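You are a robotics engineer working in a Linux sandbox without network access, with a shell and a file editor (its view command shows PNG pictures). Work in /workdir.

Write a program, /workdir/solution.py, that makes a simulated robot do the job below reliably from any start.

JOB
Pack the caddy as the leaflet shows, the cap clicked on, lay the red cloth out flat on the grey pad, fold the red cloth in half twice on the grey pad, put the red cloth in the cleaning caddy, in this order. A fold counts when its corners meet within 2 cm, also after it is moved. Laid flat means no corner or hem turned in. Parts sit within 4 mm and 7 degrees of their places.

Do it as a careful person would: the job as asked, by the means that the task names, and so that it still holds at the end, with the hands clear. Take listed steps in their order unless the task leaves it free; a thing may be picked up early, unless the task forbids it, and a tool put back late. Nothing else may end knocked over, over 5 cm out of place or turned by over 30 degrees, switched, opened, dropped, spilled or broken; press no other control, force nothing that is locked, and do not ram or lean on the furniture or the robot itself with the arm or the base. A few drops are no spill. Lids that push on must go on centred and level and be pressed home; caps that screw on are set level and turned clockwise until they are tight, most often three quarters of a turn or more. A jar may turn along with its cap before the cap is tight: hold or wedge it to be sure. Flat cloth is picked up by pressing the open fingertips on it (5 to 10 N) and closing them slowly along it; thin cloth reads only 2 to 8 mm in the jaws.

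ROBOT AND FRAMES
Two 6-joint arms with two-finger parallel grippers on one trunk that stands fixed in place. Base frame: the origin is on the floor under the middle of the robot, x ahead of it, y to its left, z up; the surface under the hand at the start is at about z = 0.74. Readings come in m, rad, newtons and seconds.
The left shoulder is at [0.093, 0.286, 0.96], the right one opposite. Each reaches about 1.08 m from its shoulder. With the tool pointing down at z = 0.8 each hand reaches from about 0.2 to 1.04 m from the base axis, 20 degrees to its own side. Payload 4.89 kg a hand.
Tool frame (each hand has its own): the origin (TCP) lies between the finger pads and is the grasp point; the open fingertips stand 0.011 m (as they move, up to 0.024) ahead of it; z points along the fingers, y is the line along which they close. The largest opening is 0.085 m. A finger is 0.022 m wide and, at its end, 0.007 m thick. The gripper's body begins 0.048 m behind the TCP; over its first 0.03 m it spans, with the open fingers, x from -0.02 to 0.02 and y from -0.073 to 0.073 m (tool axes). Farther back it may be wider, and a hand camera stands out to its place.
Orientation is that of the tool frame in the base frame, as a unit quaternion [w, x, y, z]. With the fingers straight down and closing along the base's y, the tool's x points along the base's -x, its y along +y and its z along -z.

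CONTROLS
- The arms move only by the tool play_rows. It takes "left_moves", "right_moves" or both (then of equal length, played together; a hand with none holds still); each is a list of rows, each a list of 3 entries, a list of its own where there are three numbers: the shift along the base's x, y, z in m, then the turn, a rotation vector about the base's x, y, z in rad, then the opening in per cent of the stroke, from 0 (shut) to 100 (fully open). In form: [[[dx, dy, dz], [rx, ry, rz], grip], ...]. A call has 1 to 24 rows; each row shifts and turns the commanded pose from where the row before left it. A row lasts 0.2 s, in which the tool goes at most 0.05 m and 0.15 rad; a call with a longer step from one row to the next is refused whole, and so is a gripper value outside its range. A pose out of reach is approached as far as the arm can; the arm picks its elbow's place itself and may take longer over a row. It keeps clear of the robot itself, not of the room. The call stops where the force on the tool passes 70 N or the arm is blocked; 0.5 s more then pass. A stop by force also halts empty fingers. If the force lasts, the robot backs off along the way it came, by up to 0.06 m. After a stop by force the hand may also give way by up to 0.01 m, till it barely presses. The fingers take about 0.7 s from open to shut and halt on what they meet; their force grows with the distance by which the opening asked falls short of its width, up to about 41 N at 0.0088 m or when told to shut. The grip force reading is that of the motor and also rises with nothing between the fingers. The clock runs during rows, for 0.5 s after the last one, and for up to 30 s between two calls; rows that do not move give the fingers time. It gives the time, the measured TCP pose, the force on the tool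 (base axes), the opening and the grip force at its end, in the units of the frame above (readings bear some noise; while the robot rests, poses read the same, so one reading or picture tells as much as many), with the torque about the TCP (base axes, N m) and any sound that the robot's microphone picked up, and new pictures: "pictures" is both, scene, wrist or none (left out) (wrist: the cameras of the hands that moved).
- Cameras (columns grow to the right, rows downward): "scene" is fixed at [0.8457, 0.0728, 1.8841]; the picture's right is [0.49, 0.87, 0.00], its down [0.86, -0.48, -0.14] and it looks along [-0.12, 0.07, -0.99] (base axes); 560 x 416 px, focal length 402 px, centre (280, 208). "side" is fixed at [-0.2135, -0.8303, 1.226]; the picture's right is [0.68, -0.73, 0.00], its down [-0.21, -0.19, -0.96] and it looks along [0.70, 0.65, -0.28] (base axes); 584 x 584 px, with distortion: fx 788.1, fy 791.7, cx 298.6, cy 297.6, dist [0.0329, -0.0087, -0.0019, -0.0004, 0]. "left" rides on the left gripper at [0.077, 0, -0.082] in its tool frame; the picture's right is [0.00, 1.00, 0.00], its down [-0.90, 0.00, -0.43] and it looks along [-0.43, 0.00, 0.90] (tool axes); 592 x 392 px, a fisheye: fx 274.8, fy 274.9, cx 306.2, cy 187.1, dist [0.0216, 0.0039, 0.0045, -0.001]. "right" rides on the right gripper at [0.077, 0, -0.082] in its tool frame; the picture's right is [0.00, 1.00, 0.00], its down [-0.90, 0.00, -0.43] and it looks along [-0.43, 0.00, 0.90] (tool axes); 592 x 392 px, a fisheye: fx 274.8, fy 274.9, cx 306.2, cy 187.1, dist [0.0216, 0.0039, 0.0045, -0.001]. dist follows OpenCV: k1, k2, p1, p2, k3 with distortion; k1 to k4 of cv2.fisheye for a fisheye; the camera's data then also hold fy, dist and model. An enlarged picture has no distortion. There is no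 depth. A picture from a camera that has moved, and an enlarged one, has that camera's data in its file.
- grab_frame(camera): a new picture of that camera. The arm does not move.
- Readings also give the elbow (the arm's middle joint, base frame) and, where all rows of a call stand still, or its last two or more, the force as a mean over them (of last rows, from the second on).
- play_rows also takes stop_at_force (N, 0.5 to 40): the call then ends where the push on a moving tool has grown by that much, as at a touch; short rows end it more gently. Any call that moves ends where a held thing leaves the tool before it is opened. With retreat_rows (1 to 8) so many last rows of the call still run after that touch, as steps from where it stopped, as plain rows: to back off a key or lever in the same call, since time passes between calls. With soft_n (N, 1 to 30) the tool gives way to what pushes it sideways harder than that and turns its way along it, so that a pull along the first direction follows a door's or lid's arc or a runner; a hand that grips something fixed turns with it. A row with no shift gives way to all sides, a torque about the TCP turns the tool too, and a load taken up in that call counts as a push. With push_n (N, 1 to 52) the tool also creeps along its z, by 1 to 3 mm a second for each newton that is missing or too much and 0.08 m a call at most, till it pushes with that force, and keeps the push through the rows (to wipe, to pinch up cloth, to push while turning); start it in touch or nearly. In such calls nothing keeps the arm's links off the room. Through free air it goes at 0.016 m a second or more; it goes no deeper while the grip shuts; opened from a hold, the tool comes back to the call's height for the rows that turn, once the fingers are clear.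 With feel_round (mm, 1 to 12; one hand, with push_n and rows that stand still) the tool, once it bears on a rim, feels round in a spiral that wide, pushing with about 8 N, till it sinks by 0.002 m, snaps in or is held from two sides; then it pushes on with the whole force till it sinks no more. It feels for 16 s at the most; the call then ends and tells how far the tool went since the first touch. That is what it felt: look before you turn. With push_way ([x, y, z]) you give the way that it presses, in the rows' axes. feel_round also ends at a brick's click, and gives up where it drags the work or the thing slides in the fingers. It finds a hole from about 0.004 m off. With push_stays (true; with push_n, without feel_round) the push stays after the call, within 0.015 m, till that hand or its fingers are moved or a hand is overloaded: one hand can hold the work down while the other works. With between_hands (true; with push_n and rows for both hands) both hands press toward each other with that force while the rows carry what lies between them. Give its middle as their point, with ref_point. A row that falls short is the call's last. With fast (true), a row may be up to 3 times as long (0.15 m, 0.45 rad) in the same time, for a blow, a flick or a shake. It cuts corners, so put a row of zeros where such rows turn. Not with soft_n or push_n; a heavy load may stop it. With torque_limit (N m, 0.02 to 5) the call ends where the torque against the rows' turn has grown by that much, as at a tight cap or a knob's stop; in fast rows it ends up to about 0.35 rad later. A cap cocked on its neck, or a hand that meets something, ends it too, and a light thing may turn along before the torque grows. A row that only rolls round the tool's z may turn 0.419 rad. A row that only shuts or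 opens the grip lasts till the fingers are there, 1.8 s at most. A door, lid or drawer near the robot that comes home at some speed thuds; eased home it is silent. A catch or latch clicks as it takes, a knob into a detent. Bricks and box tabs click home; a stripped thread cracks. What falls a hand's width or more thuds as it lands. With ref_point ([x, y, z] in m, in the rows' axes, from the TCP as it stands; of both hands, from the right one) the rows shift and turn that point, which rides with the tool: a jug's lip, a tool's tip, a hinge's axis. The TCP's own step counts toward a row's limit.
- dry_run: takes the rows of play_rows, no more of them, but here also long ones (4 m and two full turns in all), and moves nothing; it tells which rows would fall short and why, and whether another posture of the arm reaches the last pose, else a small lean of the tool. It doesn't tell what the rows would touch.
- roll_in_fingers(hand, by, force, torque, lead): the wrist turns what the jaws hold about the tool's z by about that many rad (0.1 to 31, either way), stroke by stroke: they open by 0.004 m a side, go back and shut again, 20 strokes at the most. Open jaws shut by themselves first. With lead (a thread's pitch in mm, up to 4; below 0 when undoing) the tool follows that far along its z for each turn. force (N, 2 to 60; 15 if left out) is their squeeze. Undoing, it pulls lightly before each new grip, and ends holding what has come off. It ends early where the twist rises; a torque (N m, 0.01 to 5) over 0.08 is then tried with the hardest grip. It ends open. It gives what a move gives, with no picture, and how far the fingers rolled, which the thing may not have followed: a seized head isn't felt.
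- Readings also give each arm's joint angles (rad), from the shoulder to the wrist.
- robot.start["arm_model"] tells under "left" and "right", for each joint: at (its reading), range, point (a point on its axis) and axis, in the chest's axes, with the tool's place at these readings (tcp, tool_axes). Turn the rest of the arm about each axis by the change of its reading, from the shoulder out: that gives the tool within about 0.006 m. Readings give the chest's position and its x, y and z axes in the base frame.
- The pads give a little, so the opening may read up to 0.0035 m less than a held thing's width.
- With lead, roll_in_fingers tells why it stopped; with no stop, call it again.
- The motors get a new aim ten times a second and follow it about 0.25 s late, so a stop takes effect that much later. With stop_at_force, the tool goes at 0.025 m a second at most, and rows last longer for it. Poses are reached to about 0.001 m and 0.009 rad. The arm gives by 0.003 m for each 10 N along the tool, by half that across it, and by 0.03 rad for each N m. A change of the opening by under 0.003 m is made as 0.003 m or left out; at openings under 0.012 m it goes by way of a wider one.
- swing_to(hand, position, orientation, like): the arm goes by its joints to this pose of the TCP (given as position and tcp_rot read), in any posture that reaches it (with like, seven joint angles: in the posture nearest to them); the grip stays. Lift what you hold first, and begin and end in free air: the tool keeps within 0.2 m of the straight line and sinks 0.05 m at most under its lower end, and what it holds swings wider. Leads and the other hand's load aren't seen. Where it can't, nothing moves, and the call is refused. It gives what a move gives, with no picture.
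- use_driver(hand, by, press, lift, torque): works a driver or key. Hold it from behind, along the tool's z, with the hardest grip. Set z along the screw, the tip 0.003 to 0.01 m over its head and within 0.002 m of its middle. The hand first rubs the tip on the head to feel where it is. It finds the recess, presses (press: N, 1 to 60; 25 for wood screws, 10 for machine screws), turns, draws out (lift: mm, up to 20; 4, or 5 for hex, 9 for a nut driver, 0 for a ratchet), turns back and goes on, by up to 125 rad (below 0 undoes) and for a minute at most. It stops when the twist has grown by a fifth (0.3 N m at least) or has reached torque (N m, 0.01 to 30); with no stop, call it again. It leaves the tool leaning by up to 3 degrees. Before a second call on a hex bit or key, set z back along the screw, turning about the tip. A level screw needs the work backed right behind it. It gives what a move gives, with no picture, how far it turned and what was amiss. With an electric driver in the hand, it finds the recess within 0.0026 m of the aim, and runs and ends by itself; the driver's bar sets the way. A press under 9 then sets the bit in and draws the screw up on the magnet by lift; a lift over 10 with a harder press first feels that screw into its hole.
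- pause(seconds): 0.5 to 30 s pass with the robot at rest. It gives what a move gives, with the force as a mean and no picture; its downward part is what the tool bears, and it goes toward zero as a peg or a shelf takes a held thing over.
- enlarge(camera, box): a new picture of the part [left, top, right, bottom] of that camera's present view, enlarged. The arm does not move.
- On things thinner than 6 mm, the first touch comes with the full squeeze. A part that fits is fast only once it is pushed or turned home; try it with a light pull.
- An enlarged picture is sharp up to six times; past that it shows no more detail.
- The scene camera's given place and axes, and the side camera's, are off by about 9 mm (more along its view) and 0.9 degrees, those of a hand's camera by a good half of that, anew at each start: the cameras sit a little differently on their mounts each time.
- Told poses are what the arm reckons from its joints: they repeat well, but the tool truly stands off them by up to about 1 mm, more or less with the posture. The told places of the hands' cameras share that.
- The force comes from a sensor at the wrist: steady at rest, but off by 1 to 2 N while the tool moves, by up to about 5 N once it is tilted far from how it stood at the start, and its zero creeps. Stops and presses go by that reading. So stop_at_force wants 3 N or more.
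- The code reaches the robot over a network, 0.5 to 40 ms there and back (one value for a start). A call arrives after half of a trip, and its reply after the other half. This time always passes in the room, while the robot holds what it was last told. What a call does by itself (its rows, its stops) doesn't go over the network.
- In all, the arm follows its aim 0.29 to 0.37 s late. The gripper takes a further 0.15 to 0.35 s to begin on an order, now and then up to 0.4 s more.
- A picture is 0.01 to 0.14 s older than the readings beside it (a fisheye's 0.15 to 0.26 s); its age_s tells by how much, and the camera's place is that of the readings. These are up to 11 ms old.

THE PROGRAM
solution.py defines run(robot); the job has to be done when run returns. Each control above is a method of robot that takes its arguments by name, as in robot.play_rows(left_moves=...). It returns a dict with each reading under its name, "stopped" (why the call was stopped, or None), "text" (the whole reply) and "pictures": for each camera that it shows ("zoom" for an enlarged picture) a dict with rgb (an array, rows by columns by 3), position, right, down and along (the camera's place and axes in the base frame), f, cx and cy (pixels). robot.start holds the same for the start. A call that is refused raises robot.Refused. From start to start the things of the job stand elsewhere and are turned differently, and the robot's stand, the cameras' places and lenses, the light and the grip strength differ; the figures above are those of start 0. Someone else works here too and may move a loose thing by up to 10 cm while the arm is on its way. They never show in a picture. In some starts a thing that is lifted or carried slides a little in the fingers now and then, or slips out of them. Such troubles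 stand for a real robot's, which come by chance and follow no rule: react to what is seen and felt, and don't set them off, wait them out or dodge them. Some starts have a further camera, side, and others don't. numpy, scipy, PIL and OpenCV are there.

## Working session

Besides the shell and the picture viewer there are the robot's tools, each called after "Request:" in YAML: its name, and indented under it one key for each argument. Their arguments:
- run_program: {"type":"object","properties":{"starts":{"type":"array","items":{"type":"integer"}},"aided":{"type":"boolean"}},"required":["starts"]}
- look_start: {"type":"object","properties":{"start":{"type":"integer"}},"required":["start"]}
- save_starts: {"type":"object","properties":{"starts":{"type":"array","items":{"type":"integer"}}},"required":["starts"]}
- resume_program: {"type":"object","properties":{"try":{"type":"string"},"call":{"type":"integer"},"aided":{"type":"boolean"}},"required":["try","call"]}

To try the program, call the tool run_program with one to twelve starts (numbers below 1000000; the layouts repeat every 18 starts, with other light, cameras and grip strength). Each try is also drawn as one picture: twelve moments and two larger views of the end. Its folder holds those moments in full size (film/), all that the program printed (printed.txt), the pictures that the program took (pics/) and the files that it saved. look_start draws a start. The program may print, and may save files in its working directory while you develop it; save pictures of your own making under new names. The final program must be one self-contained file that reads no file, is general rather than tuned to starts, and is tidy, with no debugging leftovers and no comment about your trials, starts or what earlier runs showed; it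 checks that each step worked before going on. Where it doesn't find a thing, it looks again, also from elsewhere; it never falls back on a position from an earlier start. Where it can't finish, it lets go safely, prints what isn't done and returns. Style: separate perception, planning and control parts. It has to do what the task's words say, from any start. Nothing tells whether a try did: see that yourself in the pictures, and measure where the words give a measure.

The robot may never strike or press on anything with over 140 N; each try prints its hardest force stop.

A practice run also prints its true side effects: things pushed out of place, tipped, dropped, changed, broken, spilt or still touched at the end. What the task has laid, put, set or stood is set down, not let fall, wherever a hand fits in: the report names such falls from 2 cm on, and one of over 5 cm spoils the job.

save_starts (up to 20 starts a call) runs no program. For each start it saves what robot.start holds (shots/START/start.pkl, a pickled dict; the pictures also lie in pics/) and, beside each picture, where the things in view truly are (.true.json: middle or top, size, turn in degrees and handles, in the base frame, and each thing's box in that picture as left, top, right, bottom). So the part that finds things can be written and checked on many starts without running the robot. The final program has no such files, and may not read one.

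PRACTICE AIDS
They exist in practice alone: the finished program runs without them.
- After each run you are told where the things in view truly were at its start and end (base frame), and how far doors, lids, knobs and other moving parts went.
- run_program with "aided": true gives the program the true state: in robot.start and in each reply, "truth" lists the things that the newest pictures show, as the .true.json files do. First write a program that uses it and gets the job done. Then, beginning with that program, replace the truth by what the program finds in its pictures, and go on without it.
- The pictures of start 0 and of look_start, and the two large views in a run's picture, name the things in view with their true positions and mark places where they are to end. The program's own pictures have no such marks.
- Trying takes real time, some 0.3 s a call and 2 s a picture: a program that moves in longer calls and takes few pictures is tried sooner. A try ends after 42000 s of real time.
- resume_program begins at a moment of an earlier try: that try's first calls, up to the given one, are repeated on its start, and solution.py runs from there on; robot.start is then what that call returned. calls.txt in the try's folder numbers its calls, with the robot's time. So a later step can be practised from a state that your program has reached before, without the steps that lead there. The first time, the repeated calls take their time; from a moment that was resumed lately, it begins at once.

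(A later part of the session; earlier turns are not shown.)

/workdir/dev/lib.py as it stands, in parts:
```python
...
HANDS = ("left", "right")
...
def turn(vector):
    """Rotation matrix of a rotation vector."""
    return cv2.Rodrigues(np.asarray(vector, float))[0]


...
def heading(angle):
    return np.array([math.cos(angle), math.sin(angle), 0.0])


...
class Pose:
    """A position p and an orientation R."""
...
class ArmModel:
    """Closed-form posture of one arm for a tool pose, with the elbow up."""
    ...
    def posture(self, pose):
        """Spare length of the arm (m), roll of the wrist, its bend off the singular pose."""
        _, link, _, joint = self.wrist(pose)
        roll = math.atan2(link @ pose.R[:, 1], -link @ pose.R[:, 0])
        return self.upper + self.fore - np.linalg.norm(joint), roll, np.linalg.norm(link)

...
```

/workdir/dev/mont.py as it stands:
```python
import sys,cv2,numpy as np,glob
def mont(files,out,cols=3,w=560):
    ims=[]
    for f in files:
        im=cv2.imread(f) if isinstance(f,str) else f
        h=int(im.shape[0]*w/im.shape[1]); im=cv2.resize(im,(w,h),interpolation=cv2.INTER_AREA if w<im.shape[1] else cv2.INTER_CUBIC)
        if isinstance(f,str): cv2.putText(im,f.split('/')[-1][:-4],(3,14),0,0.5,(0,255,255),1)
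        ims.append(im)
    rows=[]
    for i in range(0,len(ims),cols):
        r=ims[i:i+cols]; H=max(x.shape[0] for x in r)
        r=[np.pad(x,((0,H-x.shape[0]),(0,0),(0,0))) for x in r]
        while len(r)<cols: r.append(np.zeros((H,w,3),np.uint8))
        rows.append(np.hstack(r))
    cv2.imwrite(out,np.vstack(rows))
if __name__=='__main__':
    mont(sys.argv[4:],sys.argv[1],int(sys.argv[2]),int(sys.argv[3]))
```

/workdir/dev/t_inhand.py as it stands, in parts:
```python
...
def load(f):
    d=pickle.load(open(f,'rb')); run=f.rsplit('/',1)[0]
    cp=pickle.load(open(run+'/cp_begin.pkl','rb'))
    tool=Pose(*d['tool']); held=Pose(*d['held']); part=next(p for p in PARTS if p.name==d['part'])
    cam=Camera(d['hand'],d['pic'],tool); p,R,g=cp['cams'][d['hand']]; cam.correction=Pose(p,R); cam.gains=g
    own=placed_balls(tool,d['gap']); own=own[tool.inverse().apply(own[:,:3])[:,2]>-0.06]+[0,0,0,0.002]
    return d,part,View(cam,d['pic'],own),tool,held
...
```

```bash
cd /workdir/dev; cat src/72_survey.py; cat src/30_fixtures.py | sed -n 1,181p
```

```text
# ======================================================================================
# Control: looking
# ======================================================================================

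FAIR_FIT, GOOD_FIT, SURE_FIT = 0.55, 0.68, 0.79


class Survey:
    """Takes pictures, and keeps the room up to date with what they show."""

    def __init__(self, rig, room):
        self.rig, self.room = rig, room
        self.views = {part: [] for part in PARTS}
        self.cap_known = False

    def begin(self):
        """Finds the pad, and from its outline how each camera sits on its mount."""
        rig, room = self.rig, self.room
        rig.move(PARKING)
        for _ in range(3):
            scene = rig.look("scene")
            room.pad = Pad.spot(scene)
            if room.pad:
                break
        else:
            raise Trouble("the grey pad is not to be seen")
        seen, room.leaflet = room.pad, spot_leaflet(scene, room.pad)
        for _ in range(2):
            views = self.pad_views("left", 1.0) + self.pad_views("right", -1.0)
            guess = next(filter(None, map(Pad.spot, views)), room.pad)
            room.pad, shares = calibrate(guess, views, 0.05, 0.01)
            log("calibrated", room.pad.p, np.round(shares, 2))  #D
            if np.median(shares) > 0.6:
                break
        room.pad = calibrate(self.touch_pad(), views, 0.005)[0]
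        log("touched", room.pad.p)  #D
        rig.park()
        aim_camera(scene, seen.p, room.pad.p)
        calibrate(room.pad, [rig.zoom("scene", room.pad.p, 0.56)], 1e-5)
        room.outline = spot_table(scene, room.pad)

    def touch_pad(self):
        """The pad's pose, with its height as the shut fingertips feel it."""
        rig, pad = self.rig, self.room.pad
        tool = Pose(pad.apply([-0.08, -0.06, finger_reach(0.0)]), tool_axes())
        rig.travel("right", tool.raised(0.04), 0.0)
        touched = (rig.move({"right": tool.raised(0.006)}, step=0.005, stop_at_force=4.0)
                   or rig.move({"right": tool.raised(-0.008)}, step=0.001, stop_at_force=3.0))
        height = rig.pose("right").p[2] - tool.p[2]
        rig.move({"right": tool.raised(0.04)})
        return pad.raised(height) if touched and abs(height) < 0.006 else pad

    def pad_views(self, hand, side):
        rig, views = self.rig, []
        rig.park(other_hand(hand))
        for yaws, leans in (((0.0,), (0.45,)), ((-1.5 * side, -1.2 * side), (-0.2, 0.0, 0.2)),
                            ((0.0,), (-0.1, 0.1)), ((1.5 * side, 1.2 * side), (-0.2, 0.0, 0.2)),
                            ((2.6 * side, 2.2 * side), (-0.5, -0.7))):
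            pose = plan_look(rig.arms[hand], rig.cameras[hand].mount, self.room.pad.p, 0.38,
                             self.room, yaws, leans)
            if pose:
                rig.travel(hand, pose)
                views.append(rig.look(hand))
        return views

    def screened(self, view, without=None):
        return view.behind(self.room.boxes(without, cloth=False))

    def overview(self):
        """Finds the caddy, the leaflet, the loose parts and the cloth with the scene camera."""
        rig, room = self.rig, self.room
        rig.park()
        scene = rig.look("scene")
        room.leaflet = spot_leaflet(scene, room.pad)
        rough = Caddy.spot(scene, room.table) or room.caddy
        if rough is None:
            raise Trouble("the caddy is not to be seen")
        room.caddy = rough
        zooms = [rig.zoom("scene", rough.raised(Caddy.HEIGHT).p, 0.42)]
        room.caddy = Caddy.refine(rough, [zooms[0].behind(room.part_boxes())], 0.01)[0]
        earlier, room.loose = room.loose, {}
        for part in (BOTTLE, ERASER, BRUSH, CAP):
            if part in room.packed:
                continue
            hints = [scene.on_level(middle, room.table + 0.02)
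                     for middle in colour_blobs(self.screened(scene), part.key, room.outline)[:3]]
            best = FAIR_FIT
            for hint in ([earlier[part].p] if part in earlier else []) + hints:
                view = next((z for z in zooms if z.frames(hint, 75)), None)
                if view is None:
                    view = rig.zoom("scene", hint, 0.42)
                    zooms.append(view)
                best = max(best, self.spot(part, view, best))
                if best > SURE_FIT:
                    break
        room.heap = spot_heap(scene.behind(room.part_boxes()), room.table, room.outline)
        told(self)  #D

    def cloth(self):
        """Finds the caddy and the cloth, and takes the cloth's shape from an enlarged view."""
        rig, room = self.rig, self.room
        for _ in range(3):
            self.overview()
            if room.heap:
                middle = at_height(room.heap.pose.p, room.level_at(room.heap.pose.p) + 0.002)
                size = max(2 * np.linalg.norm(room.heap.half[:2]) + 0.06, 0.3)
                sheet = Sheet(rig.zoom("scene", middle, size).behind(room.part_boxes() + [room.leaflet]),
                              middle, size + 0.04, room.outline)
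                if sheet.share:
                    return sheet
        raise Trouble("the cloth is not to be seen")

    def cloth_middle(self):
        """The middle of what the scene camera sees of the cloth past the hands; None if it sees none."""
        room = self.room
        heap = spot_heap(self.rig.look("scene").behind(room.part_boxes()), room.table, room.outline)
        return heap and heap.pose.p

    def hollow_under(self, hand):
        """Tells whether the hand's camera sees no cloth just under the middle between its open fingertips."""
        tool = self.rig.pose(hand)
        tips = tool.apply([0.0, 0.0, finger_reach(self.rig.gap(hand))])
        down, across = np.meshgrid(np.arange(0.008, 0.0165, 0.001), np.arange(-0.008, 0.0085, 0.001))
        view = self.rig.zoom(hand, tips, 0.14)
        patch = Colours(view.sample(view.project(tips - down[..., None] * UP + across[..., None] * tool.R[:, 1])))
        log("  hollow under", (patch.pink & (patch.level > 15)).mean()); keep_shot(hand + "_ridge")  #D
        return (patch.pink & (patch.level > 15)).mean() < 0.4

    def spot(self, part, view, least):
        """Seeks a part in a view and notes its pose if the fit passes least; returns the fit, or zero."""
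        view = self.screened(view, part)
        pose, score = spot_part(part, view, self.room.outline, self.room.level_at)
        log("  spot", part.name, view.camera.name, round(score, 2), pose and pose.p)  #D
        if score > least:
            self.room.loose[part], self.views[part] = pose, [view]
            self.cap_known &= part is not CAP
        return score if score > least else 0.0

    def peer(self, hand, point, distance, **choices):
        """Takes the hand's camera to where it looks at the point; tells whether it could."""
        rig = self.rig
        pose = plan_look(rig.arms[hand], rig.cameras[hand].mount, point, distance, self.room, **choices)
        if pose:
            rig.park(other_hand(hand))
            rig.travel(hand, pose, STROKE)
        return pose is not None

    def find(self, part):
        """Looks for a part with the scene camera, then with the hands' cameras all over the table."""
        rig, room = self.rig, self.room
        self.overview()
        seat = room.seat(part)
        if part not in room.loose or np.linalg.norm((room.loose[part].p - seat.p)[:2]) < 0.03:
            self.check_seat(part)
        if part not in room.loose:
            rig.park()
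            view = rig.zoom("scene", room.caddy.p, 0.42).behind(room.part_boxes() + [room.leaflet])
            pose, score = spot_part(part, view, room.outline, lambda _: room.table + Caddy.WALL_HEIGHT, PROPPED)
            log("  on the caddy", round(score, 2), pose and off(rig, part, pose))  #D
            if score > FAIR_FIT:
                room.loose[part], self.views[part] = pose, [view]
                if self.peer("right", pose.p, 0.24, leans=np.arange(0.2, 0.9, 0.1)):
                    self.check_loose("right", part)
        for y, x in itertools.product((0.3, 0.0, -0.3, 0.55, -0.55), (-0.08, 0.16)):
            hand, point = HANDS[y < 0], room.pad.apply([x, y, 0.0])
            if part not in room.loose and self.peer(hand, point, 0.4):
                self.spot(part, rig.zoom(hand, point, 0.42), GOOD_FIT)
        if part not in room.loose:
            raise Trouble("the %s is not to be seen" % part.name)

    def close_up(self, hand, part, pose):
        return self.screened(self.rig.zoom(hand, pose.p, 1.1 * part.size.max() + 0.05), part)

    def check_loose(self, hand, part):
        """Takes a close look at a loose part, and finds it anew if it has been moved."""
        room = self.room
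        view = self.close_up(hand, part, room.loose[part])
        pose, score = refine_part(part, room.loose[part], [view])
        unmoved = np.linalg.norm(pose.p - room.loose[part].p) < 0.004
        log("  check", part.name, round(score, 2), off(self.rig, part, pose))  #D
        if score > GOOD_FIT:
            self.views[part] = self.views[part][-2:] + [view] if unmoved else [view]
            room.loose[part] = refine_part(part, pose, self.views[part], reaches=(0.004, 0.003))[0]
            log("  joint", len(self.views[part]), off(self.rig, part, room.loose[part]))  #D
            return room.loose[part]
        propped, score = refine_part(part, pose, self.views[part][-2:] + [view], PROPPED,
                                     (0.015, 0.008, 0.004, 0.002))
        log("  propped", round(score, 2), off(self.rig, part, propped))  #D
        if not self.spot(part, self.rig.zoom(hand, pose.p, 0.4), max(score - 0.05, FAIR_FIT)):
            if score < GOOD_FIT:
                del room.loose[part]
                raise Trouble("the %s is not where it was seen" % part.name)
            room.loose[part], self.views[part] = propped, self.views[part] + [view]
        return room.loose[part]

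    def in_hand(self, hand):
        """The held part's pose in the tool's frame as the hand's camera shows it; None if it does not."""
        tool, (part, held) = self.rig.pose(hand), self.rig.loads[hand]
        view = self.close_up(hand, part, tool @ held).seen_from(tool)
        tips = Pose([0.0, 0.0, finger_reach(self.rig.gap(hand))])
        guesses = [tips @ Pose(np.zeros(3), turn([0.0, pivot, 0.0])) @ tips.inverse() @ held
                   for pivot in (0.0, 0.15, -0.15)]
        pose, share = max((fit_pose(part, guess, [view], GRIPPED, (0.008, 0.004, 0.002, 0.001))
                           for guess in guesses), key=lambda fit: fit[1])
        log("  in hand", part.name, round(share, 2), (1000 * (pose.p - held.p)).round(1), np.degrees(turn_between(held.R, pose.R)).round(1), off(self.rig, part, tool @ pose))  #D
        return pose if share > 0.35 else None

    def check_cap(self):
        """Looks at an end of the loose cap, to tell its open end from its top."""
        rig, room = self.rig, self.room
        cap = room.loose[CAP]
        for hand in sorted(HANDS, key=lambda h: np.linalg.norm(cap.p - rig.arms[h].base)):
            endwise = wrap(bearing(cap.R[:, 2]) - rig.arms[hand].outward(cap.p), math.pi)
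            choices = {} if abs(cap.R[2, 2]) > 0.7 else dict(
                yaws=endwise + np.array([0.0, 0.5, -0.5, 0.8, -0.8]), leans=(0.35, 0.6))
            if self.peer(hand, cap.p, 0.22, **choices):
                cap = self.check_loose(hand, CAP)
                view = self.views[CAP][-1]
                seen = refine_part(CAP, cap, [view], reaches=(0.003, 0.0015))[0]
                facing = cap.R[:, 2] @ unit(view.pose.p - cap.p)
                log("  hollow", round(hollowness(view, seen), 2), round(facing, 2))  #D
                if abs(facing) > 0.3:
                    if (hollowness(view, seen) > 0.2) == (facing > 0):
                        room.loose[CAP] = Pose(cap.p, cap.R * [1, -1, -1])
                    self.cap_known = True
                    return

    def check_caddy(self, hand, point):
        """Takes a close look at the caddy round a point; returns how far that point has moved."""
        rig, room = self.rig, self.room
        part, held = rig.loads[hand] or (None, None)
        screens = room.part_boxes(part) + (part.boxes(rig.pose(hand) @ held) if part else [])
        before = room.caddy
        pose, share = Caddy.refine(before, [rig.zoom(hand, point, 0.3).behind(screens)])
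        log("  caddy", round(share, 2), caddy_off(rig, pose))  #D
        if share < FAIR_FIT:
            wide = rig.look(hand).behind(screens)
            guesses = [before, Caddy.spot(rig.look("scene"), room.table), Caddy.spot(wide, room.table)]
            pose, share = max((Caddy.refine(guess, [wide], 0.02) for guess in guesses if guess),
                              key=lambda fit: fit[1])
            log("  caddy anew", round(share, 2), caddy_off(rig, pose))  #D
            if share < 0.4:
                raise Trouble("the caddy is not where it was seen")
        room.caddy = pose
        return np.linalg.norm((pose @ before.inverse()).apply(point) - point)

    def track_caddy(self, screen):
        """Looks at the caddy past the hands and a screen."""
        rig, room = self.rig, self.room
        before, screens = room.caddy, room.part_boxes() + [screen]
        pose, share = Caddy.refine(before, [rig.zoom("scene", before.p, 0.42).behind(screens)], 0.01)
        log("  tracked", round(share, 2), caddy_off(rig, pose))  #D
        if share < FAIR_FIT:
            guess = Caddy.spot(rig.look("scene"), room.table) or before
            pose, share = Caddy.refine(guess, [rig.zoom("scene", guess.p, 0.42).behind([screen])], 0.02)
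            log("  tracked anew", round(share, 2), caddy_off(rig, pose))  #D
        if share > FAIR_FIT:
            room.caddy = pose

    def check_seat(self, part):
        """Looks at a part's place; a part that is seen there counts as loose at that pose."""
        room = self.room
        elsewhere, room.loose[part] = room.loose.get(part), room.seat(part).raised(0.01)
        reached = self.peer("right", room.seat(part).p, 0.24, leans=np.arange(0.2, 0.9, 0.1))
        del room.loose[part]
        if not reached:
            raise Trouble("the caddy is out of reach")
        self.check_caddy("right", room.seat(part).p)
        seat = room.seat(part)
        view = self.close_up("right", part, seat)
        fits = [refine_part(part, seat.raised(height), [view], (0.001, 0.001, 0.004, 0.03, 0.03, 0.05),
                            (0.006, 0.004, 0.002)) for height in (0.0, 0.01, 0.02)]
        pose, score = max(fits, key=lambda fit: fit[1] - 4.0 * abs(fit[0].p[2] - seat.p[2]))
        log("  seated", part.name, [round(f[1], 2) for f in fits], (pose.p - seat.p) * 1000, round(part.offset(pose, seat)[1], 3), off(self.rig, part, pose))  #D
        if score > 0.45:
            room.loose[part], self.views[part] = pose, []
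        elif elsewhere:
            room.loose[part] = elsewhere
# ======================================================================================
# Perception: the pad, the caddy and the leaflet
# ======================================================================================

TABLE_HEIGHT = 0.74
WORK_AREA = ((0.9, 0.0, TABLE_HEIGHT), (0.9, 1.7))


def best_rectangle(plan, inside, around, size, yaws):
    """The level pose of a rectangle that is full of one mask and ringed by another."""
    reach = int(np.hypot(*size) / 2 / plan.step) + 8
    grid = np.stack(np.meshgrid(*[np.arange(-reach, reach + 1)] * 2), -1) * plan.step
    best = (-1.0, None)
    for yaw in yaws:
        beyond = (np.abs(grid @ turn(UP * yaw)[:2, :2]) - np.array(size) / 2).max(-1)
        body, ring = beyond < 0, (beyond > 0) & (beyond < 0.015)
        score = sum(share * cv2.filter2D(mask.astype(np.float32), -1,
                                         (kernel / kernel.sum()).astype(np.float32),
                                         borderType=cv2.BORDER_CONSTANT)
                    for share, mask, kernel in ((0.6, inside, body), (0.4, around, ring)))
        _, top, _, cell = cv2.minMaxLoc(score)
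        if top > best[0]:
            best = (top, Pose(plan.point(cell), turn(UP * yaw)))
    return best


class Pad:
    """The grey pad; its frame lies in the middle of its top."""

    SIDE, THICKNESS = 0.356, 0.004

    @classmethod
    def edges(cls, eye):
        edges = Edges.frame(np.zeros(3), [cls.SIDE] * 2, NOT_GREEN, 0.008)
        flank_shows = ((eye - edges.points) * edges.outward).sum(1) > 0
        edges.points[flank_shows, 2] = -cls.THICKNESS
        return edges

    @classmethod
    def spot(cls, view):
        plan = Plan(*WORK_AREA, 0.005)
        colours = Colours(plan.picture(view))
        score, pose = best_rectangle(plan, colours.dark & plan.seen(view), colours.green,
                                     [cls.SIDE] * 2, np.radians(np.arange(-45, 45, 3)))
        return pose.raised(cls.THICKNESS) if score > 0.6 else None


def calibrate(pad, views, pad_doubt, height_doubt=1e-5):
    """Fits the pad's pose, and the way each camera sits on its mount, to views of the pad.

    Returns the pose and, for each view, the share of the pad's outline that fits."""
    cameras = list({v.camera.name: v.camera for v in views}.values())
    before = {c.name: c.correction for c in cameras}
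    doubt = np.concatenate([[pad_doubt, pad_doubt, height_doubt, 4 * pad_doubt]] + [
        [0.004] * 3 + [0.008] * 3 if c.name in HANDS else [0.01] * 3 + [0.02] * 3 for c in cameras])

    def unpack(x):
        return (pad.nudged(np.array([x[0], x[1], x[2], 0, 0, x[3]])),
                {c.name: before[c.name].nudged(x[4 + 6 * i:10 + 6 * i])
                 for i, c in enumerate(cameras)})

    def misses(x):
        pose, corrections = unpack(x)
        return np.concatenate([m.misses(pose, m.view.told @ corrections[m.view.camera.name])
                               for m in matches])

    x, pose = np.zeros(len(doubt)), pad
    for reach in (0.022, 0.014, 0.008, 0.004, 0.003):
        matches = [Matches(v, pose, Pad.edges(pose.inverse().apply(v.pose.p)), reach) for v in views]
        x = solve(misses, doubt, x, 0.4 * reach)
        pose, corrections = unpack(x)
        for camera in cameras:
            camera.correction = corrections[camera.name]
    return pose, [(np.abs(m.misses(pose)) < 0.0012).sum() / max(m.tried, 1) for m in matches]


def aim_camera(view, seen, true):
    """Turns the view's camera on its mount so that what it saw at one point lies at another."""
    a, b = (unit(view.pose.inverse().apply(p)) for p in (seen, true))
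    view.camera.correction = view.camera.correction @ Pose(np.zeros(3), turn(np.cross(a, b)))


class Caddy:
    """The caddy; its frame lies under its middle, with x toward the block of sockets."""

    SIZE, BLOCK, HEIGHT = (0.28, 0.224), 0.07, 0.042
    WALL, WALL_HEIGHT, FLOOR, SOCKET_DEPTH = 0.007, 0.028, 0.006, 0.034
    TRAY_MIDDLE = np.array([-0.031, 0.0, FLOOR])
    ROUND_SOCKET = np.array([0.105, 0.068, HEIGHT])
    WIDE_SOCKET = np.array([0.105, -0.003, HEIGHT])
    SMALL_SOCKET = np.array([0.105, -0.072, HEIGHT])

    @classmethod
    def edges(cls, eye):
        edges = (Edges.ring(cls.ROUND_SOCKET, 0.022, BRIGHT, inward=True)
                 + Edges.frame(cls.WIDE_SOCKET, (0.047, 0.027), BRIGHT, 0.003, inward=True)
                 + Edges.frame(cls.SMALL_SOCKET, (0.018, 0.018), BRIGHT, 0.002, inward=True))
        top = Edges.frame(np.array([0.105, 0.0, cls.HEIGHT]), (cls.BLOCK, cls.SIZE[1]), WOODEN)
        top = top.only((top.outward[:, 0] > -0.5) & (((eye - top.points) * top.outward).sum(1) < 0))
        foot = Edges.frame(np.zeros(3), cls.SIZE, WOODEN, 0.008)
        return edges + top + foot.only(((eye - foot.points) * foot.outward).sum(1) > 0.02)

    @classmethod
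    def spot(cls, view, table):
        plan = Plan(at_height(WORK_AREA[0], table + 0.025), WORK_AREA[1], 0.005)
        colours = Colours(plan.picture(view))
        score, pose = best_rectangle(plan, colours.wood, ~colours.wood, cls.SIZE,
                                     np.radians(np.arange(-90, 90, 4)))
        if score < 0.65:
            return None
        guesses = [Pose(at_height(pose.p, table), pose.R @ turn(UP * a)) for a in (0, math.pi)]
        return max((cls.refine(g, [view], 0.02) for g in guesses), key=lambda fit: fit[1])[0]

    @classmethod
    def refine(cls, pose, views, reach=0.005):
        return fit_pose(cls, pose, views, [reach, reach, 0.0007, 0, 0, 4 * reach],
                        [r for r in (0.02, 0.01, 0.005, 0.0025, 0.0015) if r <= reach])

    @classmethod
    def boxes(cls, pose):
        (length, width), wall, high = cls.SIZE, cls.WALL, cls.WALL_HEIGHT
        shapes = [((0.105, 0, cls.HEIGHT / 2), (cls.BLOCK, width, cls.HEIGHT)),
                  (((wall - length) / 2, 0, high / 2), (wall, width, high)),
                  ((0, (width - wall) / 2, high / 2), (length, wall, high)),
                  ((0, (wall - width) / 2, high / 2), (length, wall, high))]
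        return [Box(pose @ Pose(middle), size) for middle, size in shapes]


def spot_leaflet(view, pad):
    """A box round the leaflet, which leans back from its lower edge behind the pad."""
    plan = Plan(pad.apply([0.3, 0.0, -Pad.THICKNESS]), (0.4, 1.1), 0.004)
    colours = Colours(plan.picture(view))
    white = colours.grey & (colours.level > 1.45 * np.median(colours.level[colours.green]))
    white = cv2.morphologyEx(white.astype(np.uint8), cv2.MORPH_CLOSE, np.ones((3, 3)))
    labels, count = ndimage.label(white)
    sizes = np.bincount(labels.ravel(), minlength=2)[1:]
    foot, yaw, width = pad.apply([Pad.SIDE / 2, 0.0, 0.0]), 0.0, 0.7
    if count and sizes.max() * plan.step ** 2 > 0.01:
        sheet = labels == 1 + sizes.argmax()
        rows = np.flatnonzero(sheet.any(1))
        front = plan.point(np.column_stack([sheet[rows].argmax(1), rows]))
        best = 0
        for angle in np.radians(np.arange(-35, 36, 1.0)):
            depth = front @ heading(angle)
            near = depth < np.sort(depth)[4] + 0.007
            if near.sum() > max(best, 40):
                best, side = near.sum(), front[near] @ heading(angle + math.pi / 2)
                foot = (np.sort(depth)[4] * heading(angle)
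                        + (side.min() + side.max()) / 2 * heading(angle + math.pi / 2))
                yaw, width = angle, np.ptp(side) + 0.02
    leaning = Pose(at_height(foot, plan.z), turn(UP * yaw) @ turn([0.0, 0.55, 0.0]))
    return Box(leaning @ Pose([0.05, 0.0, 0.16]), (0.1, width, 0.38))


def spot_table(view, pad):
    """The outline of the green table, as far as the view shows it or the pad lies on it."""
    plan = Plan(at_height(WORK_AREA[0], pad.p[2] - Pad.THICKNESS), WORK_AREA[1], 0.005)
    green = Colours(plan.picture(view)).green & plan.seen(view)
    green = cv2.morphologyEx(green.astype(np.uint8), cv2.MORPH_OPEN, np.ones((5, 5)))
    labels, _ = ndimage.label(green)
    large = np.flatnonzero(np.bincount(labels.ravel()) * plan.step ** 2 > 0.02)
    under_pad = pad.apply((Pad.SIDE / 2 + 0.008) * np.array(brick((-1, 1), (-1, 1), (0,))))
    return ConvexHull(np.vstack([plan.points[np.isin(labels, large) & (labels > 0)], under_pad])[:, :2]).equations


def within(outline, points, margin=0.0):
    return (np.asarray(points)[..., :2] @ outline[:, :2].T + outline[:, 2] < margin).all(-1)


def spot_heap(view, table, outline):
    """A box round the cloth, however it lies."""
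    plan = Plan(at_height(WORK_AREA[0], table + 0.015), WORK_AREA[1], 0.005)
    pink = Colours(plan.picture(view)).rosy & plan.seen(view) & within(outline, plan.points, -0.01)
    labels, _ = ndimage.label(cv2.morphologyEx(pink.astype(np.uint8), cv2.MORPH_CLOSE, np.ones((7, 7))))
    sizes = np.bincount(labels.ravel(), minlength=2)[1:]
    if sizes.max() * plan.step ** 2 < 0.003:
        return None
    cells = np.argwhere(labels == 1 + sizes.argmax())[:, ::-1].astype(np.float32)
    middle, size, angle = cv2.minAreaRect(cells)
    return Box(Pose(at_height(plan.point(middle), table + 0.03), turn(UP * math.radians(angle))),
               np.append(np.array(size) * plan.step, 0.06))
```

```bash
cd /workdir/runs; awk '/CHECKPOINT flat/{p=1} p{print} /CHECKPOINT fold1/{exit}' 031_start9/log.txt | cut -c1-260; grep -B12 "CHECKPOINT flat" 031_start9/log.txt | cut -c1-250; grep -nE " 4[56][0-9]\.[0-9] s" 031_start9/calls.txt | cut -c1-80; grep "touched" 031_start9/log.txt
```

```text
CHECKPOINT flat t 467.3 pics 68 real 1713
  PLAN cost 0.1 way [ 0. -1. -0.]  l [ 0.644 -0.037  0.746] yaw 0.02 lean 0.00 draw 0 -> [ 0.647 -0.08   0.75 ] swing -0.02 lean 0.00 r [ 0.908 -0.032  0.746] yaw 0.02 lean 0.09 draw -0 -> [ 0.911 -0.08   0.75 ] swing -0.02 lean 0.09
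    t473.4 19  r [ 0.906  -0.0332  0.809 ] gap 41.9 gf 0 F [-0.7 -0.2  0.5]  
    t478.5 17  l [ 0.6433 -0.0357  0.8081] gap 42.5 gf 0 F [1.2 0.6 0.6]  
    t481.6 4 {'stop_at_force': 5.0} l [ 0.6444 -0.0376  0.7736] gap 42.5 gf 0 F [ 0.8 -0.1 -0.1]  
    t483.5 6 {'push_n': 7.0} l [ 0.6443 -0.0384  0.7674] gap 42.8 gf 0 F [-0.1 -0.1  7.3]  
  press left F 7.3 off 31 z 0.7459
    t485.6 4 {'stop_at_force': 5.0} r [ 0.9065 -0.0328  0.7744] gap 41.9 gf 0 F [-0.8 -0.2  0.8]  
    t487.5 6 {'push_n': 7.0} r [ 0.9065 -0.0322  0.7679] gap 41.9 gf 1 F [-1.1 -0.7  7.4]  
  press right F 7.4 off -3 z 0.7464
    t497.8 13  l [ 0.6449 -0.0387  0.7698] gap 4.9 gf 2 F [ 1.  -1.6  4.8] r [ 0.9066 -0.0318  0.77  ] gap 2.3 gf 21 F [0.5 0.7 5.8]  
    t499.3 4  l [ 0.6439 -0.0386  0.7846] gap 2.3 gf 21 F [ 0.9 -1.3 -0.4] r [ 0.9058 -0.0324  0.7839] gap 2.3 gf 20 F [-0.8 -0.2 -0.2]  
  PINCHED ['l gap 2.3 gf 21', 'r gap 2.3 gf 20']
    t504.7 23  l [0.6474 0.2801 0.9334] gap 2.3 gf 21 F [ 3.1 -0.3 -0.7] r [0.893  0.2685 0.9297] gap 2.3 gf 21 F [-4.8 -1.2  2.4]  
  SHOT up 0.09 [[939, 274, 802], [933, 267, 795], [641, 269, 779], [645, 281, 775]] 0.934 ['l gap 2.3 gf 21', 'r gap 2.3 gf 20']
    t509.5 15  l [0.6467 0.1144 0.8765] gap 2.3 gf 21 F [ 0.7  0.2 -0.6] r [0.9026 0.1106 0.8785] gap 2.3 gf 20 F [-1.5  0.   0.2]  
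  SHOT comb 0.22 [[932, 164, 743], [927, 158, 741], [634, 164, 741], [637, 173, 741]] 0.872 ['l gap 2.3 gf 21', 'r gap 2.3 gf 21']
    t514.4 15  l [ 0.6468 -0.0922  0.7719] gap 2.3 gf 21 F [ 0.4  0.2 -1.8] r [ 0.9091 -0.0915  0.7731] gap 2.3 gf 21 F [-1.2  0.5  2.1]  
  SHOT down 0.5 [[929, 52, 748], [925, 50, 745], [631, 51, 745], [632, 53, 750]] 0.763 ['l gap 2.3 gf 21', 'r gap 2.3 gf 21']
    t516.8 1  l [ 0.6468 -0.0915  0.7726] gap 22.0 gf 0 F [0.9 1.1 0. ] r [ 0.9091 -0.0913  0.7736] gap 22.0 gf 0 F [-1.1  0.7  3.4]  
    t518.7 6  l [ 0.647  -0.137   0.7735] gap 22.3 gf 0 F [ 0.2  0.2 -2.3] r [ 0.9084 -0.1358  0.7745] gap 22.3 gf 0 F [-0.9  0.1  1.7]  
    t519.9 1  l [ 0.6473 -0.1368  0.8141] gap 22.3 gf 0 F [ 0.2 -0.1 -1.3] r [ 0.9096 -0.1368  0.8145] gap 22.3 gf 0 F [-1.  -0.1  1.4]  
    t524.5 19  l [0.4492 0.5001 1.0499] gap 22.3 gf 0 F [ 1.  -0.3 -0.3]  
    t528.9 18  r [ 0.4499 -0.5     1.0493] gap 22.3 gf 0 F [-0.3  0.2  0.2]  
overview caddy err [-0.7 -1.5 -0.5] yaw 0.6/-90.0 heap (array([ 0.78  , -0.02  ,  0.7697]), array([0.0725, 0.1475, 0.03  ]))
SHEET 7  area 0.511 true 0.52 [[928, 52, 748], [925, 51, 745], [631, 51, 745], [632, 53, 750]] hems ['301/289', '299/279', '150/139', '148/120'] t530 real 2084
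  QUAD [[930, -93], [929, 54], [631, 55], [630, -94]] len [147. 298. 149. 300.] blunt [1. 1. 3. 1.] dents [2. 2. 2. 1.] bulge 2
FOLD 1 None pairs 01 4 12 294 23 5 30 296 02 297 13 293
CHECKPOINT fold1 t 529.9 pics 71 real 2084
    t449.1 3  l [0.7412 0.1173 0.7731] gap 0.0 gf 17 F [ 0.9 -0.4 -0.2] r [ 0.7649 -0.1043  0.773 ] gap 0.0 gf 16 F [-0.2 -0.2  0.3]  
    t451.0 6 {'push_n': 4.0} l [0.7417 0.117  0.7694] gap 0.0 gf 17 F [1.  0.6 3.3]  
  press left F 3.3 off -6 z 0.7454
    t452.9 6 {'push_n': 4.0} r [ 0.7649 -0.1045  0.7692] gap 0.0 gf 16 F [-1.3 -0.3  4.5]  
  press right F 4.5 off 0 z 0.7452
    t456.8 16  l [0.9046 0.0795 0.7692] gap 0.0 gf 17 F [-0.2  0.4  4. ] r [ 0.9051 -0.1425  0.7693] gap 0.0 gf 16 F [-1.9  0.4  4.6]  
    t457.8 1  l [0.9047 0.0796 0.808 ] gap 0.0 gf 17 F [ 1.2 -0.6 -0.6] r [ 0.9055 -0.1435  0.8071] gap 0.0 gf 15 F [-0.4 -0.1  0.2]  
    t462.1 18  l [0.4491 0.4998 1.0484] gap 0.0 gf 17 F [ 0.6 -0.9 -0.4]  
    t466.3 17  r [ 0.4499 -0.4987  1.05  ] gap 0.0 gf 16 F [ 0.  -0.1  0.1]  
overview caddy err [-0.7 -1.5 -0.4] yaw 0.6/-90.0 heap (array([ 0.775 , -0.0325,  0.7697]), array([0.145 , 0.1475, 0.03  ]))
SHEET 6  area 1.007 true 0.99 [[922, 113, 753], [924, -179, 745], [630, -182, 750], [627, 111, 749]] hems ['300/289', '299/288', '296/274', '294/273'] t467 real 1713
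  QUAD [[925, -178], [925, 114], [627, 111], [627, -186]] len [292. 298. 298. 298.] blunt [2. 1. 0. 6.] dents [1. 1. 4. 4.] bulge 2
CHECKPOINT flat t 467.3 pics 68 real 1713
252:252 451.0 s play_rows
253:253 452.9 s play_rows
254:254 456.8 s play_rows
255:255 457.8 s play_rows
256:256 462.1 s play_rows
257:257 466.3 s play_rows
258:258 467.3 s pause
259:259 467.4 s grab_frame
260:260 467.9 s enlarge
261:261 468.0 s enlarge
touched [ 0.779  -0.0352  0.7437]
```

```bash
cd /workdir/dev; python3 mont.py ../v/a.png 3 520 ../runs/031_start9/tip06_001_side_up.png ../runs/031_start9/tip06_002_side_comb.png ../runs/031_start9/tip06_003_side_down.png ../runs/031_start9/sheet06.png ../runs/031_start9/sheet07.png ../runs/031_start9/sheet08.png; cat show.sh; cat build.py; python3 - <<'E'
import pickle
s=pickle.load(open('/workdir/shots/0/start.pkl','rb'))
import numpy as np
for h in ('left','right'):
    m=s['arm_model'][h]; print(h, m['range'])
import lib
a=lib.ArmModel(s['arm_model']['right'],np.array(s['chest position'])); print(vars(a))
E
```

```text
d=$(ls -d /workdir/runs/* | tail -1); echo $d; date; grep -vE "^    t" $d/log.txt | cut -c1-200; grep STOP $d/log.txt | cut -c1-250
cd /workdir; python3 dev/mont.py v/a.png 4 ${1:-450} $d/tip*.png $(ls $d/sheet*.png | tail -1)
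import glob,sys,os
D=os.path.dirname(os.path.abspath(__file__))
def source(): return "\n\n".join(open(f).read().rstrip()+"\n" for f in sorted(glob.glob(D+'/src/*.py')))
if __name__=='__main__':
    s=source()
    open(D+'/lib.py','w').write(s)
    for extra in sys.argv[1:]:
        s+="\n\n"+open(extra).read()
    compile(s,'solution.py','exec')
    open(D+'/../solution.py','w').write(s)
    print(len(s.splitlines()),'lines')
left [[-2.96706, 2.96706], [-1.65806, 1.95477], [0.0, 0.0], [0.03491, 2.86234], [-1.15192, 4.76475], [-2.96706, 2.96706], [-3.05433, 3.05433]]
right [[-2.96706, 2.96706], [-1.65806, 1.95477], [0.0, 0.0], [0.03491, 2.86234], [-1.15192, 4.76475], [-2.96706, 2.96706], [-3.05433, 3.05433]]
{'base': array([ 0.06  , -0.4199,  0.96  ]), 'offset': np.float64(0.13400577503525685), 'upper': np.float64(0.42499303712856823), 'fore': np.float64(0.39205573571553487), 'link': np.float64(0.0999868656106412), 'hand': np.float64(0.24203686942686697), 'roll_limit': 3.05433}
```

View /workdir/v/a.png

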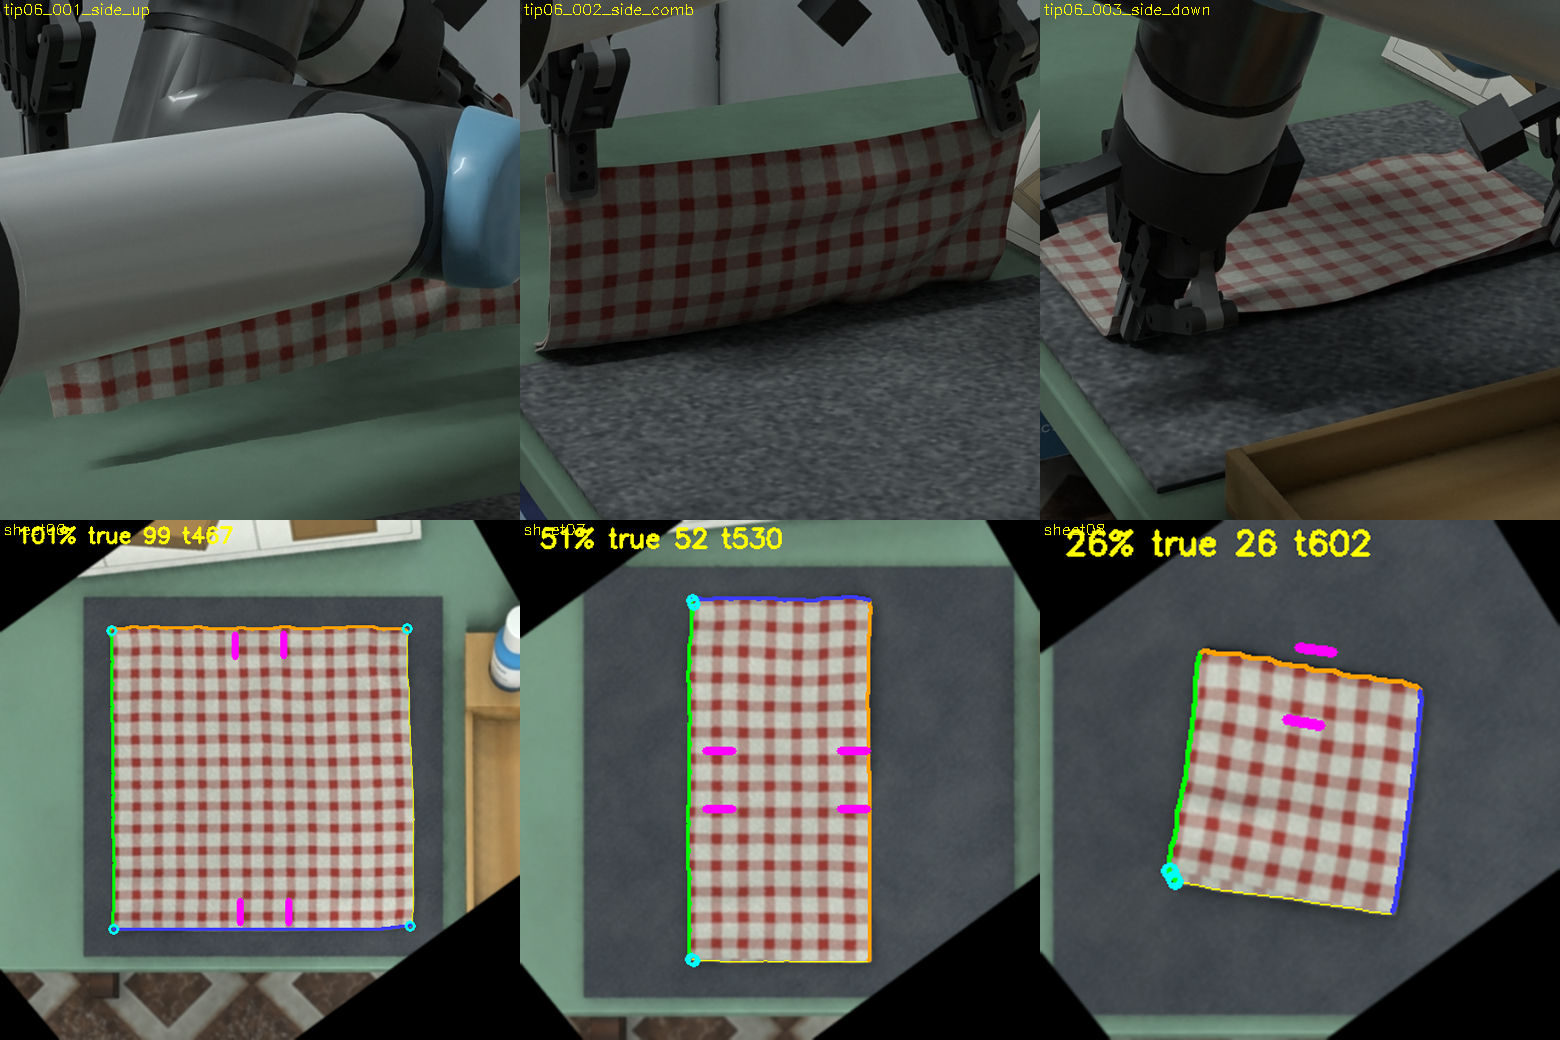

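```bash
cd /workdir/dev; python3 - <<'E'
import pickle,json,glob,numpy as np,math
import lib
from lib import *
s=pickle.load(open('/workdir/shots/0/start.pkl','rb'))
A={h:ArmModel(s['arm_model'][h],np.array(s['chest position'])) for h in HANDS}
for n in (0,1,2,3,9):
    t=json.load(open(glob.glob(f'/workdir/shots/{n}/pics/*scene.true.json')[0]))
    t=t if isinstance(t,list) else t.get('things',t)
    for x in t:
        if 'pad' in x['name'] or 'table' in x['name']: print(n,x)
a=A['right']
for ex in (0.59,0.64):
  for y in (-0.3,-0.15,0.0,0.1,0.2):
    out=[]
    for yaw in (0,0.31,0.6):
      for roll in (1,0,-1):
        z=heading(yaw); x=turn(-z*(1-roll)*math.pi/2)@heading(yaw+math.pi/2)
        p=Pose([ex-0.025,y,0.745],np.column_stack([x,np.cross(z,x),z]))
        sp,r,b=a.posture(p); out.append('%.2f/%.1f/%.2f'%(sp,r,b))
    print(ex,y,*out)
E
python3 - <<'E'
from PIL import Image
im=Image.open('/workdir/start0/pics/000_side.png'); print(im.size); im.resize((1168,1168)).save('/workdir/v/a.png')
E
```

```text
0 {'name': 'grey pad', 'top': [0.78, 0.015, 0.744], 'size': [0.356, 0.356], 'yaw': -90.0}
1 {'name': 'grey pad', 'top': [0.78, -0.135, 0.744], 'size': [0.356, 0.356], 'yaw': -90.0}
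2 {'name': 'grey pad', 'top': [0.78, -0.035, 0.744], 'size': [0.356, 0.356], 'yaw': -90.0}
3 {'name': 'grey pad', 'top': [0.78, -0.035, 0.744], 'size': [0.356, 0.356], 'yaw': -90.0}
9 {'name': 'grey pad', 'top': [0.78, -0.035, 0.744], 'size': [0.356, 0.356], 'yaw': -90.0}
0.59 -0.3 0.41/1.6/1.00 0.41/0.0/1.00 0.41/-1.6/1.00 0.42/1.6/0.80 0.42/0.0/0.80 0.42/-1.6/0.80 0.40/1.6/0.45 0.40/0.0/0.45 0.40/-1.6/0.45
0.59 -0.15 0.34/1.6/0.91 0.34/0.0/0.91 0.34/-1.6/0.91 0.38/1.6/1.00 0.38/0.0/1.00 0.38/-1.6/1.00 0.38/1.6/0.82 0.38/0.0/0.82 0.38/-1.6/0.82
0.59 0.0 0.25/1.6/0.74 0.25/0.0/0.74 0.25/-1.6/0.74 0.29/1.6/0.96 0.29/0.0/0.96 0.29/-1.6/0.96 0.31/1.6/0.98 0.31/0.0/0.98 0.31/-1.6/0.98
0.59 0.1 0.17/1.6/0.64 0.17/0.0/0.64 0.17/-1.6/0.64 0.22/1.6/0.90 0.22/0.0/0.90 0.22/-1.6/0.90 0.25/1.6/1.00 0.25/0.0/1.00 0.25/-1.6/1.00
0.59 0.2 0.09/1.6/0.57 0.09/0.0/0.57 0.09/-1.6/0.57 0.14/1.6/0.84 0.14/0.0/0.84 0.14/-1.6/0.84 0.18/1.6/0.99 0.18/0.0/0.99 0.18/-1.6/0.99
0.64 -0.3 0.38/1.6/1.00 0.38/0.0/1.00 0.38/-1.6/1.00 0.38/1.6/0.83 0.38/0.0/0.83 0.38/-1.6/0.83 0.36/1.6/0.51 0.36/0.0/0.51 0.36/-1.6/0.51
0.64 -0.15 0.32/1.6/0.93 0.32/0.0/0.93 0.32/-1.6/0.93 0.34/1.6/0.99 0.34/0.0/0.99 0.34/-1.6/0.99 0.34/1.6/0.82 0.34/0.0/0.82 0.34/-1.6/0.82
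0.64 0.0 0.22/1.6/0.78 0.22/0.0/0.78 0.22/-1.6/0.78 0.26/1.6/0.98 0.26/0.0/0.98 0.26/-1.6/0.98 0.28/1.6/0.97 0.28/0.0/0.97 0.28/-1.6/0.97
0.64 0.1 0.15/1.6/0.69 0.15/0.0/0.69 0.15/-1.6/0.69 0.20/1.6/0.93 0.20/0.0/0.93 0.20/-1.6/0.93 0.22/1.6/1.00 0.22/0.0/1.00 0.22/-1.6/1.00
0.64 0.2 0.07/1.6/0.61 0.07/0.0/0.61 0.07/-1.6/0.61 0.12/1.6/0.87 0.12/0.0/0.87 0.12/-1.6/0.87 0.15/1.6/0.99 0.15/0.0/0.99 0.15/-1.6/0.99
(584, 584)
```

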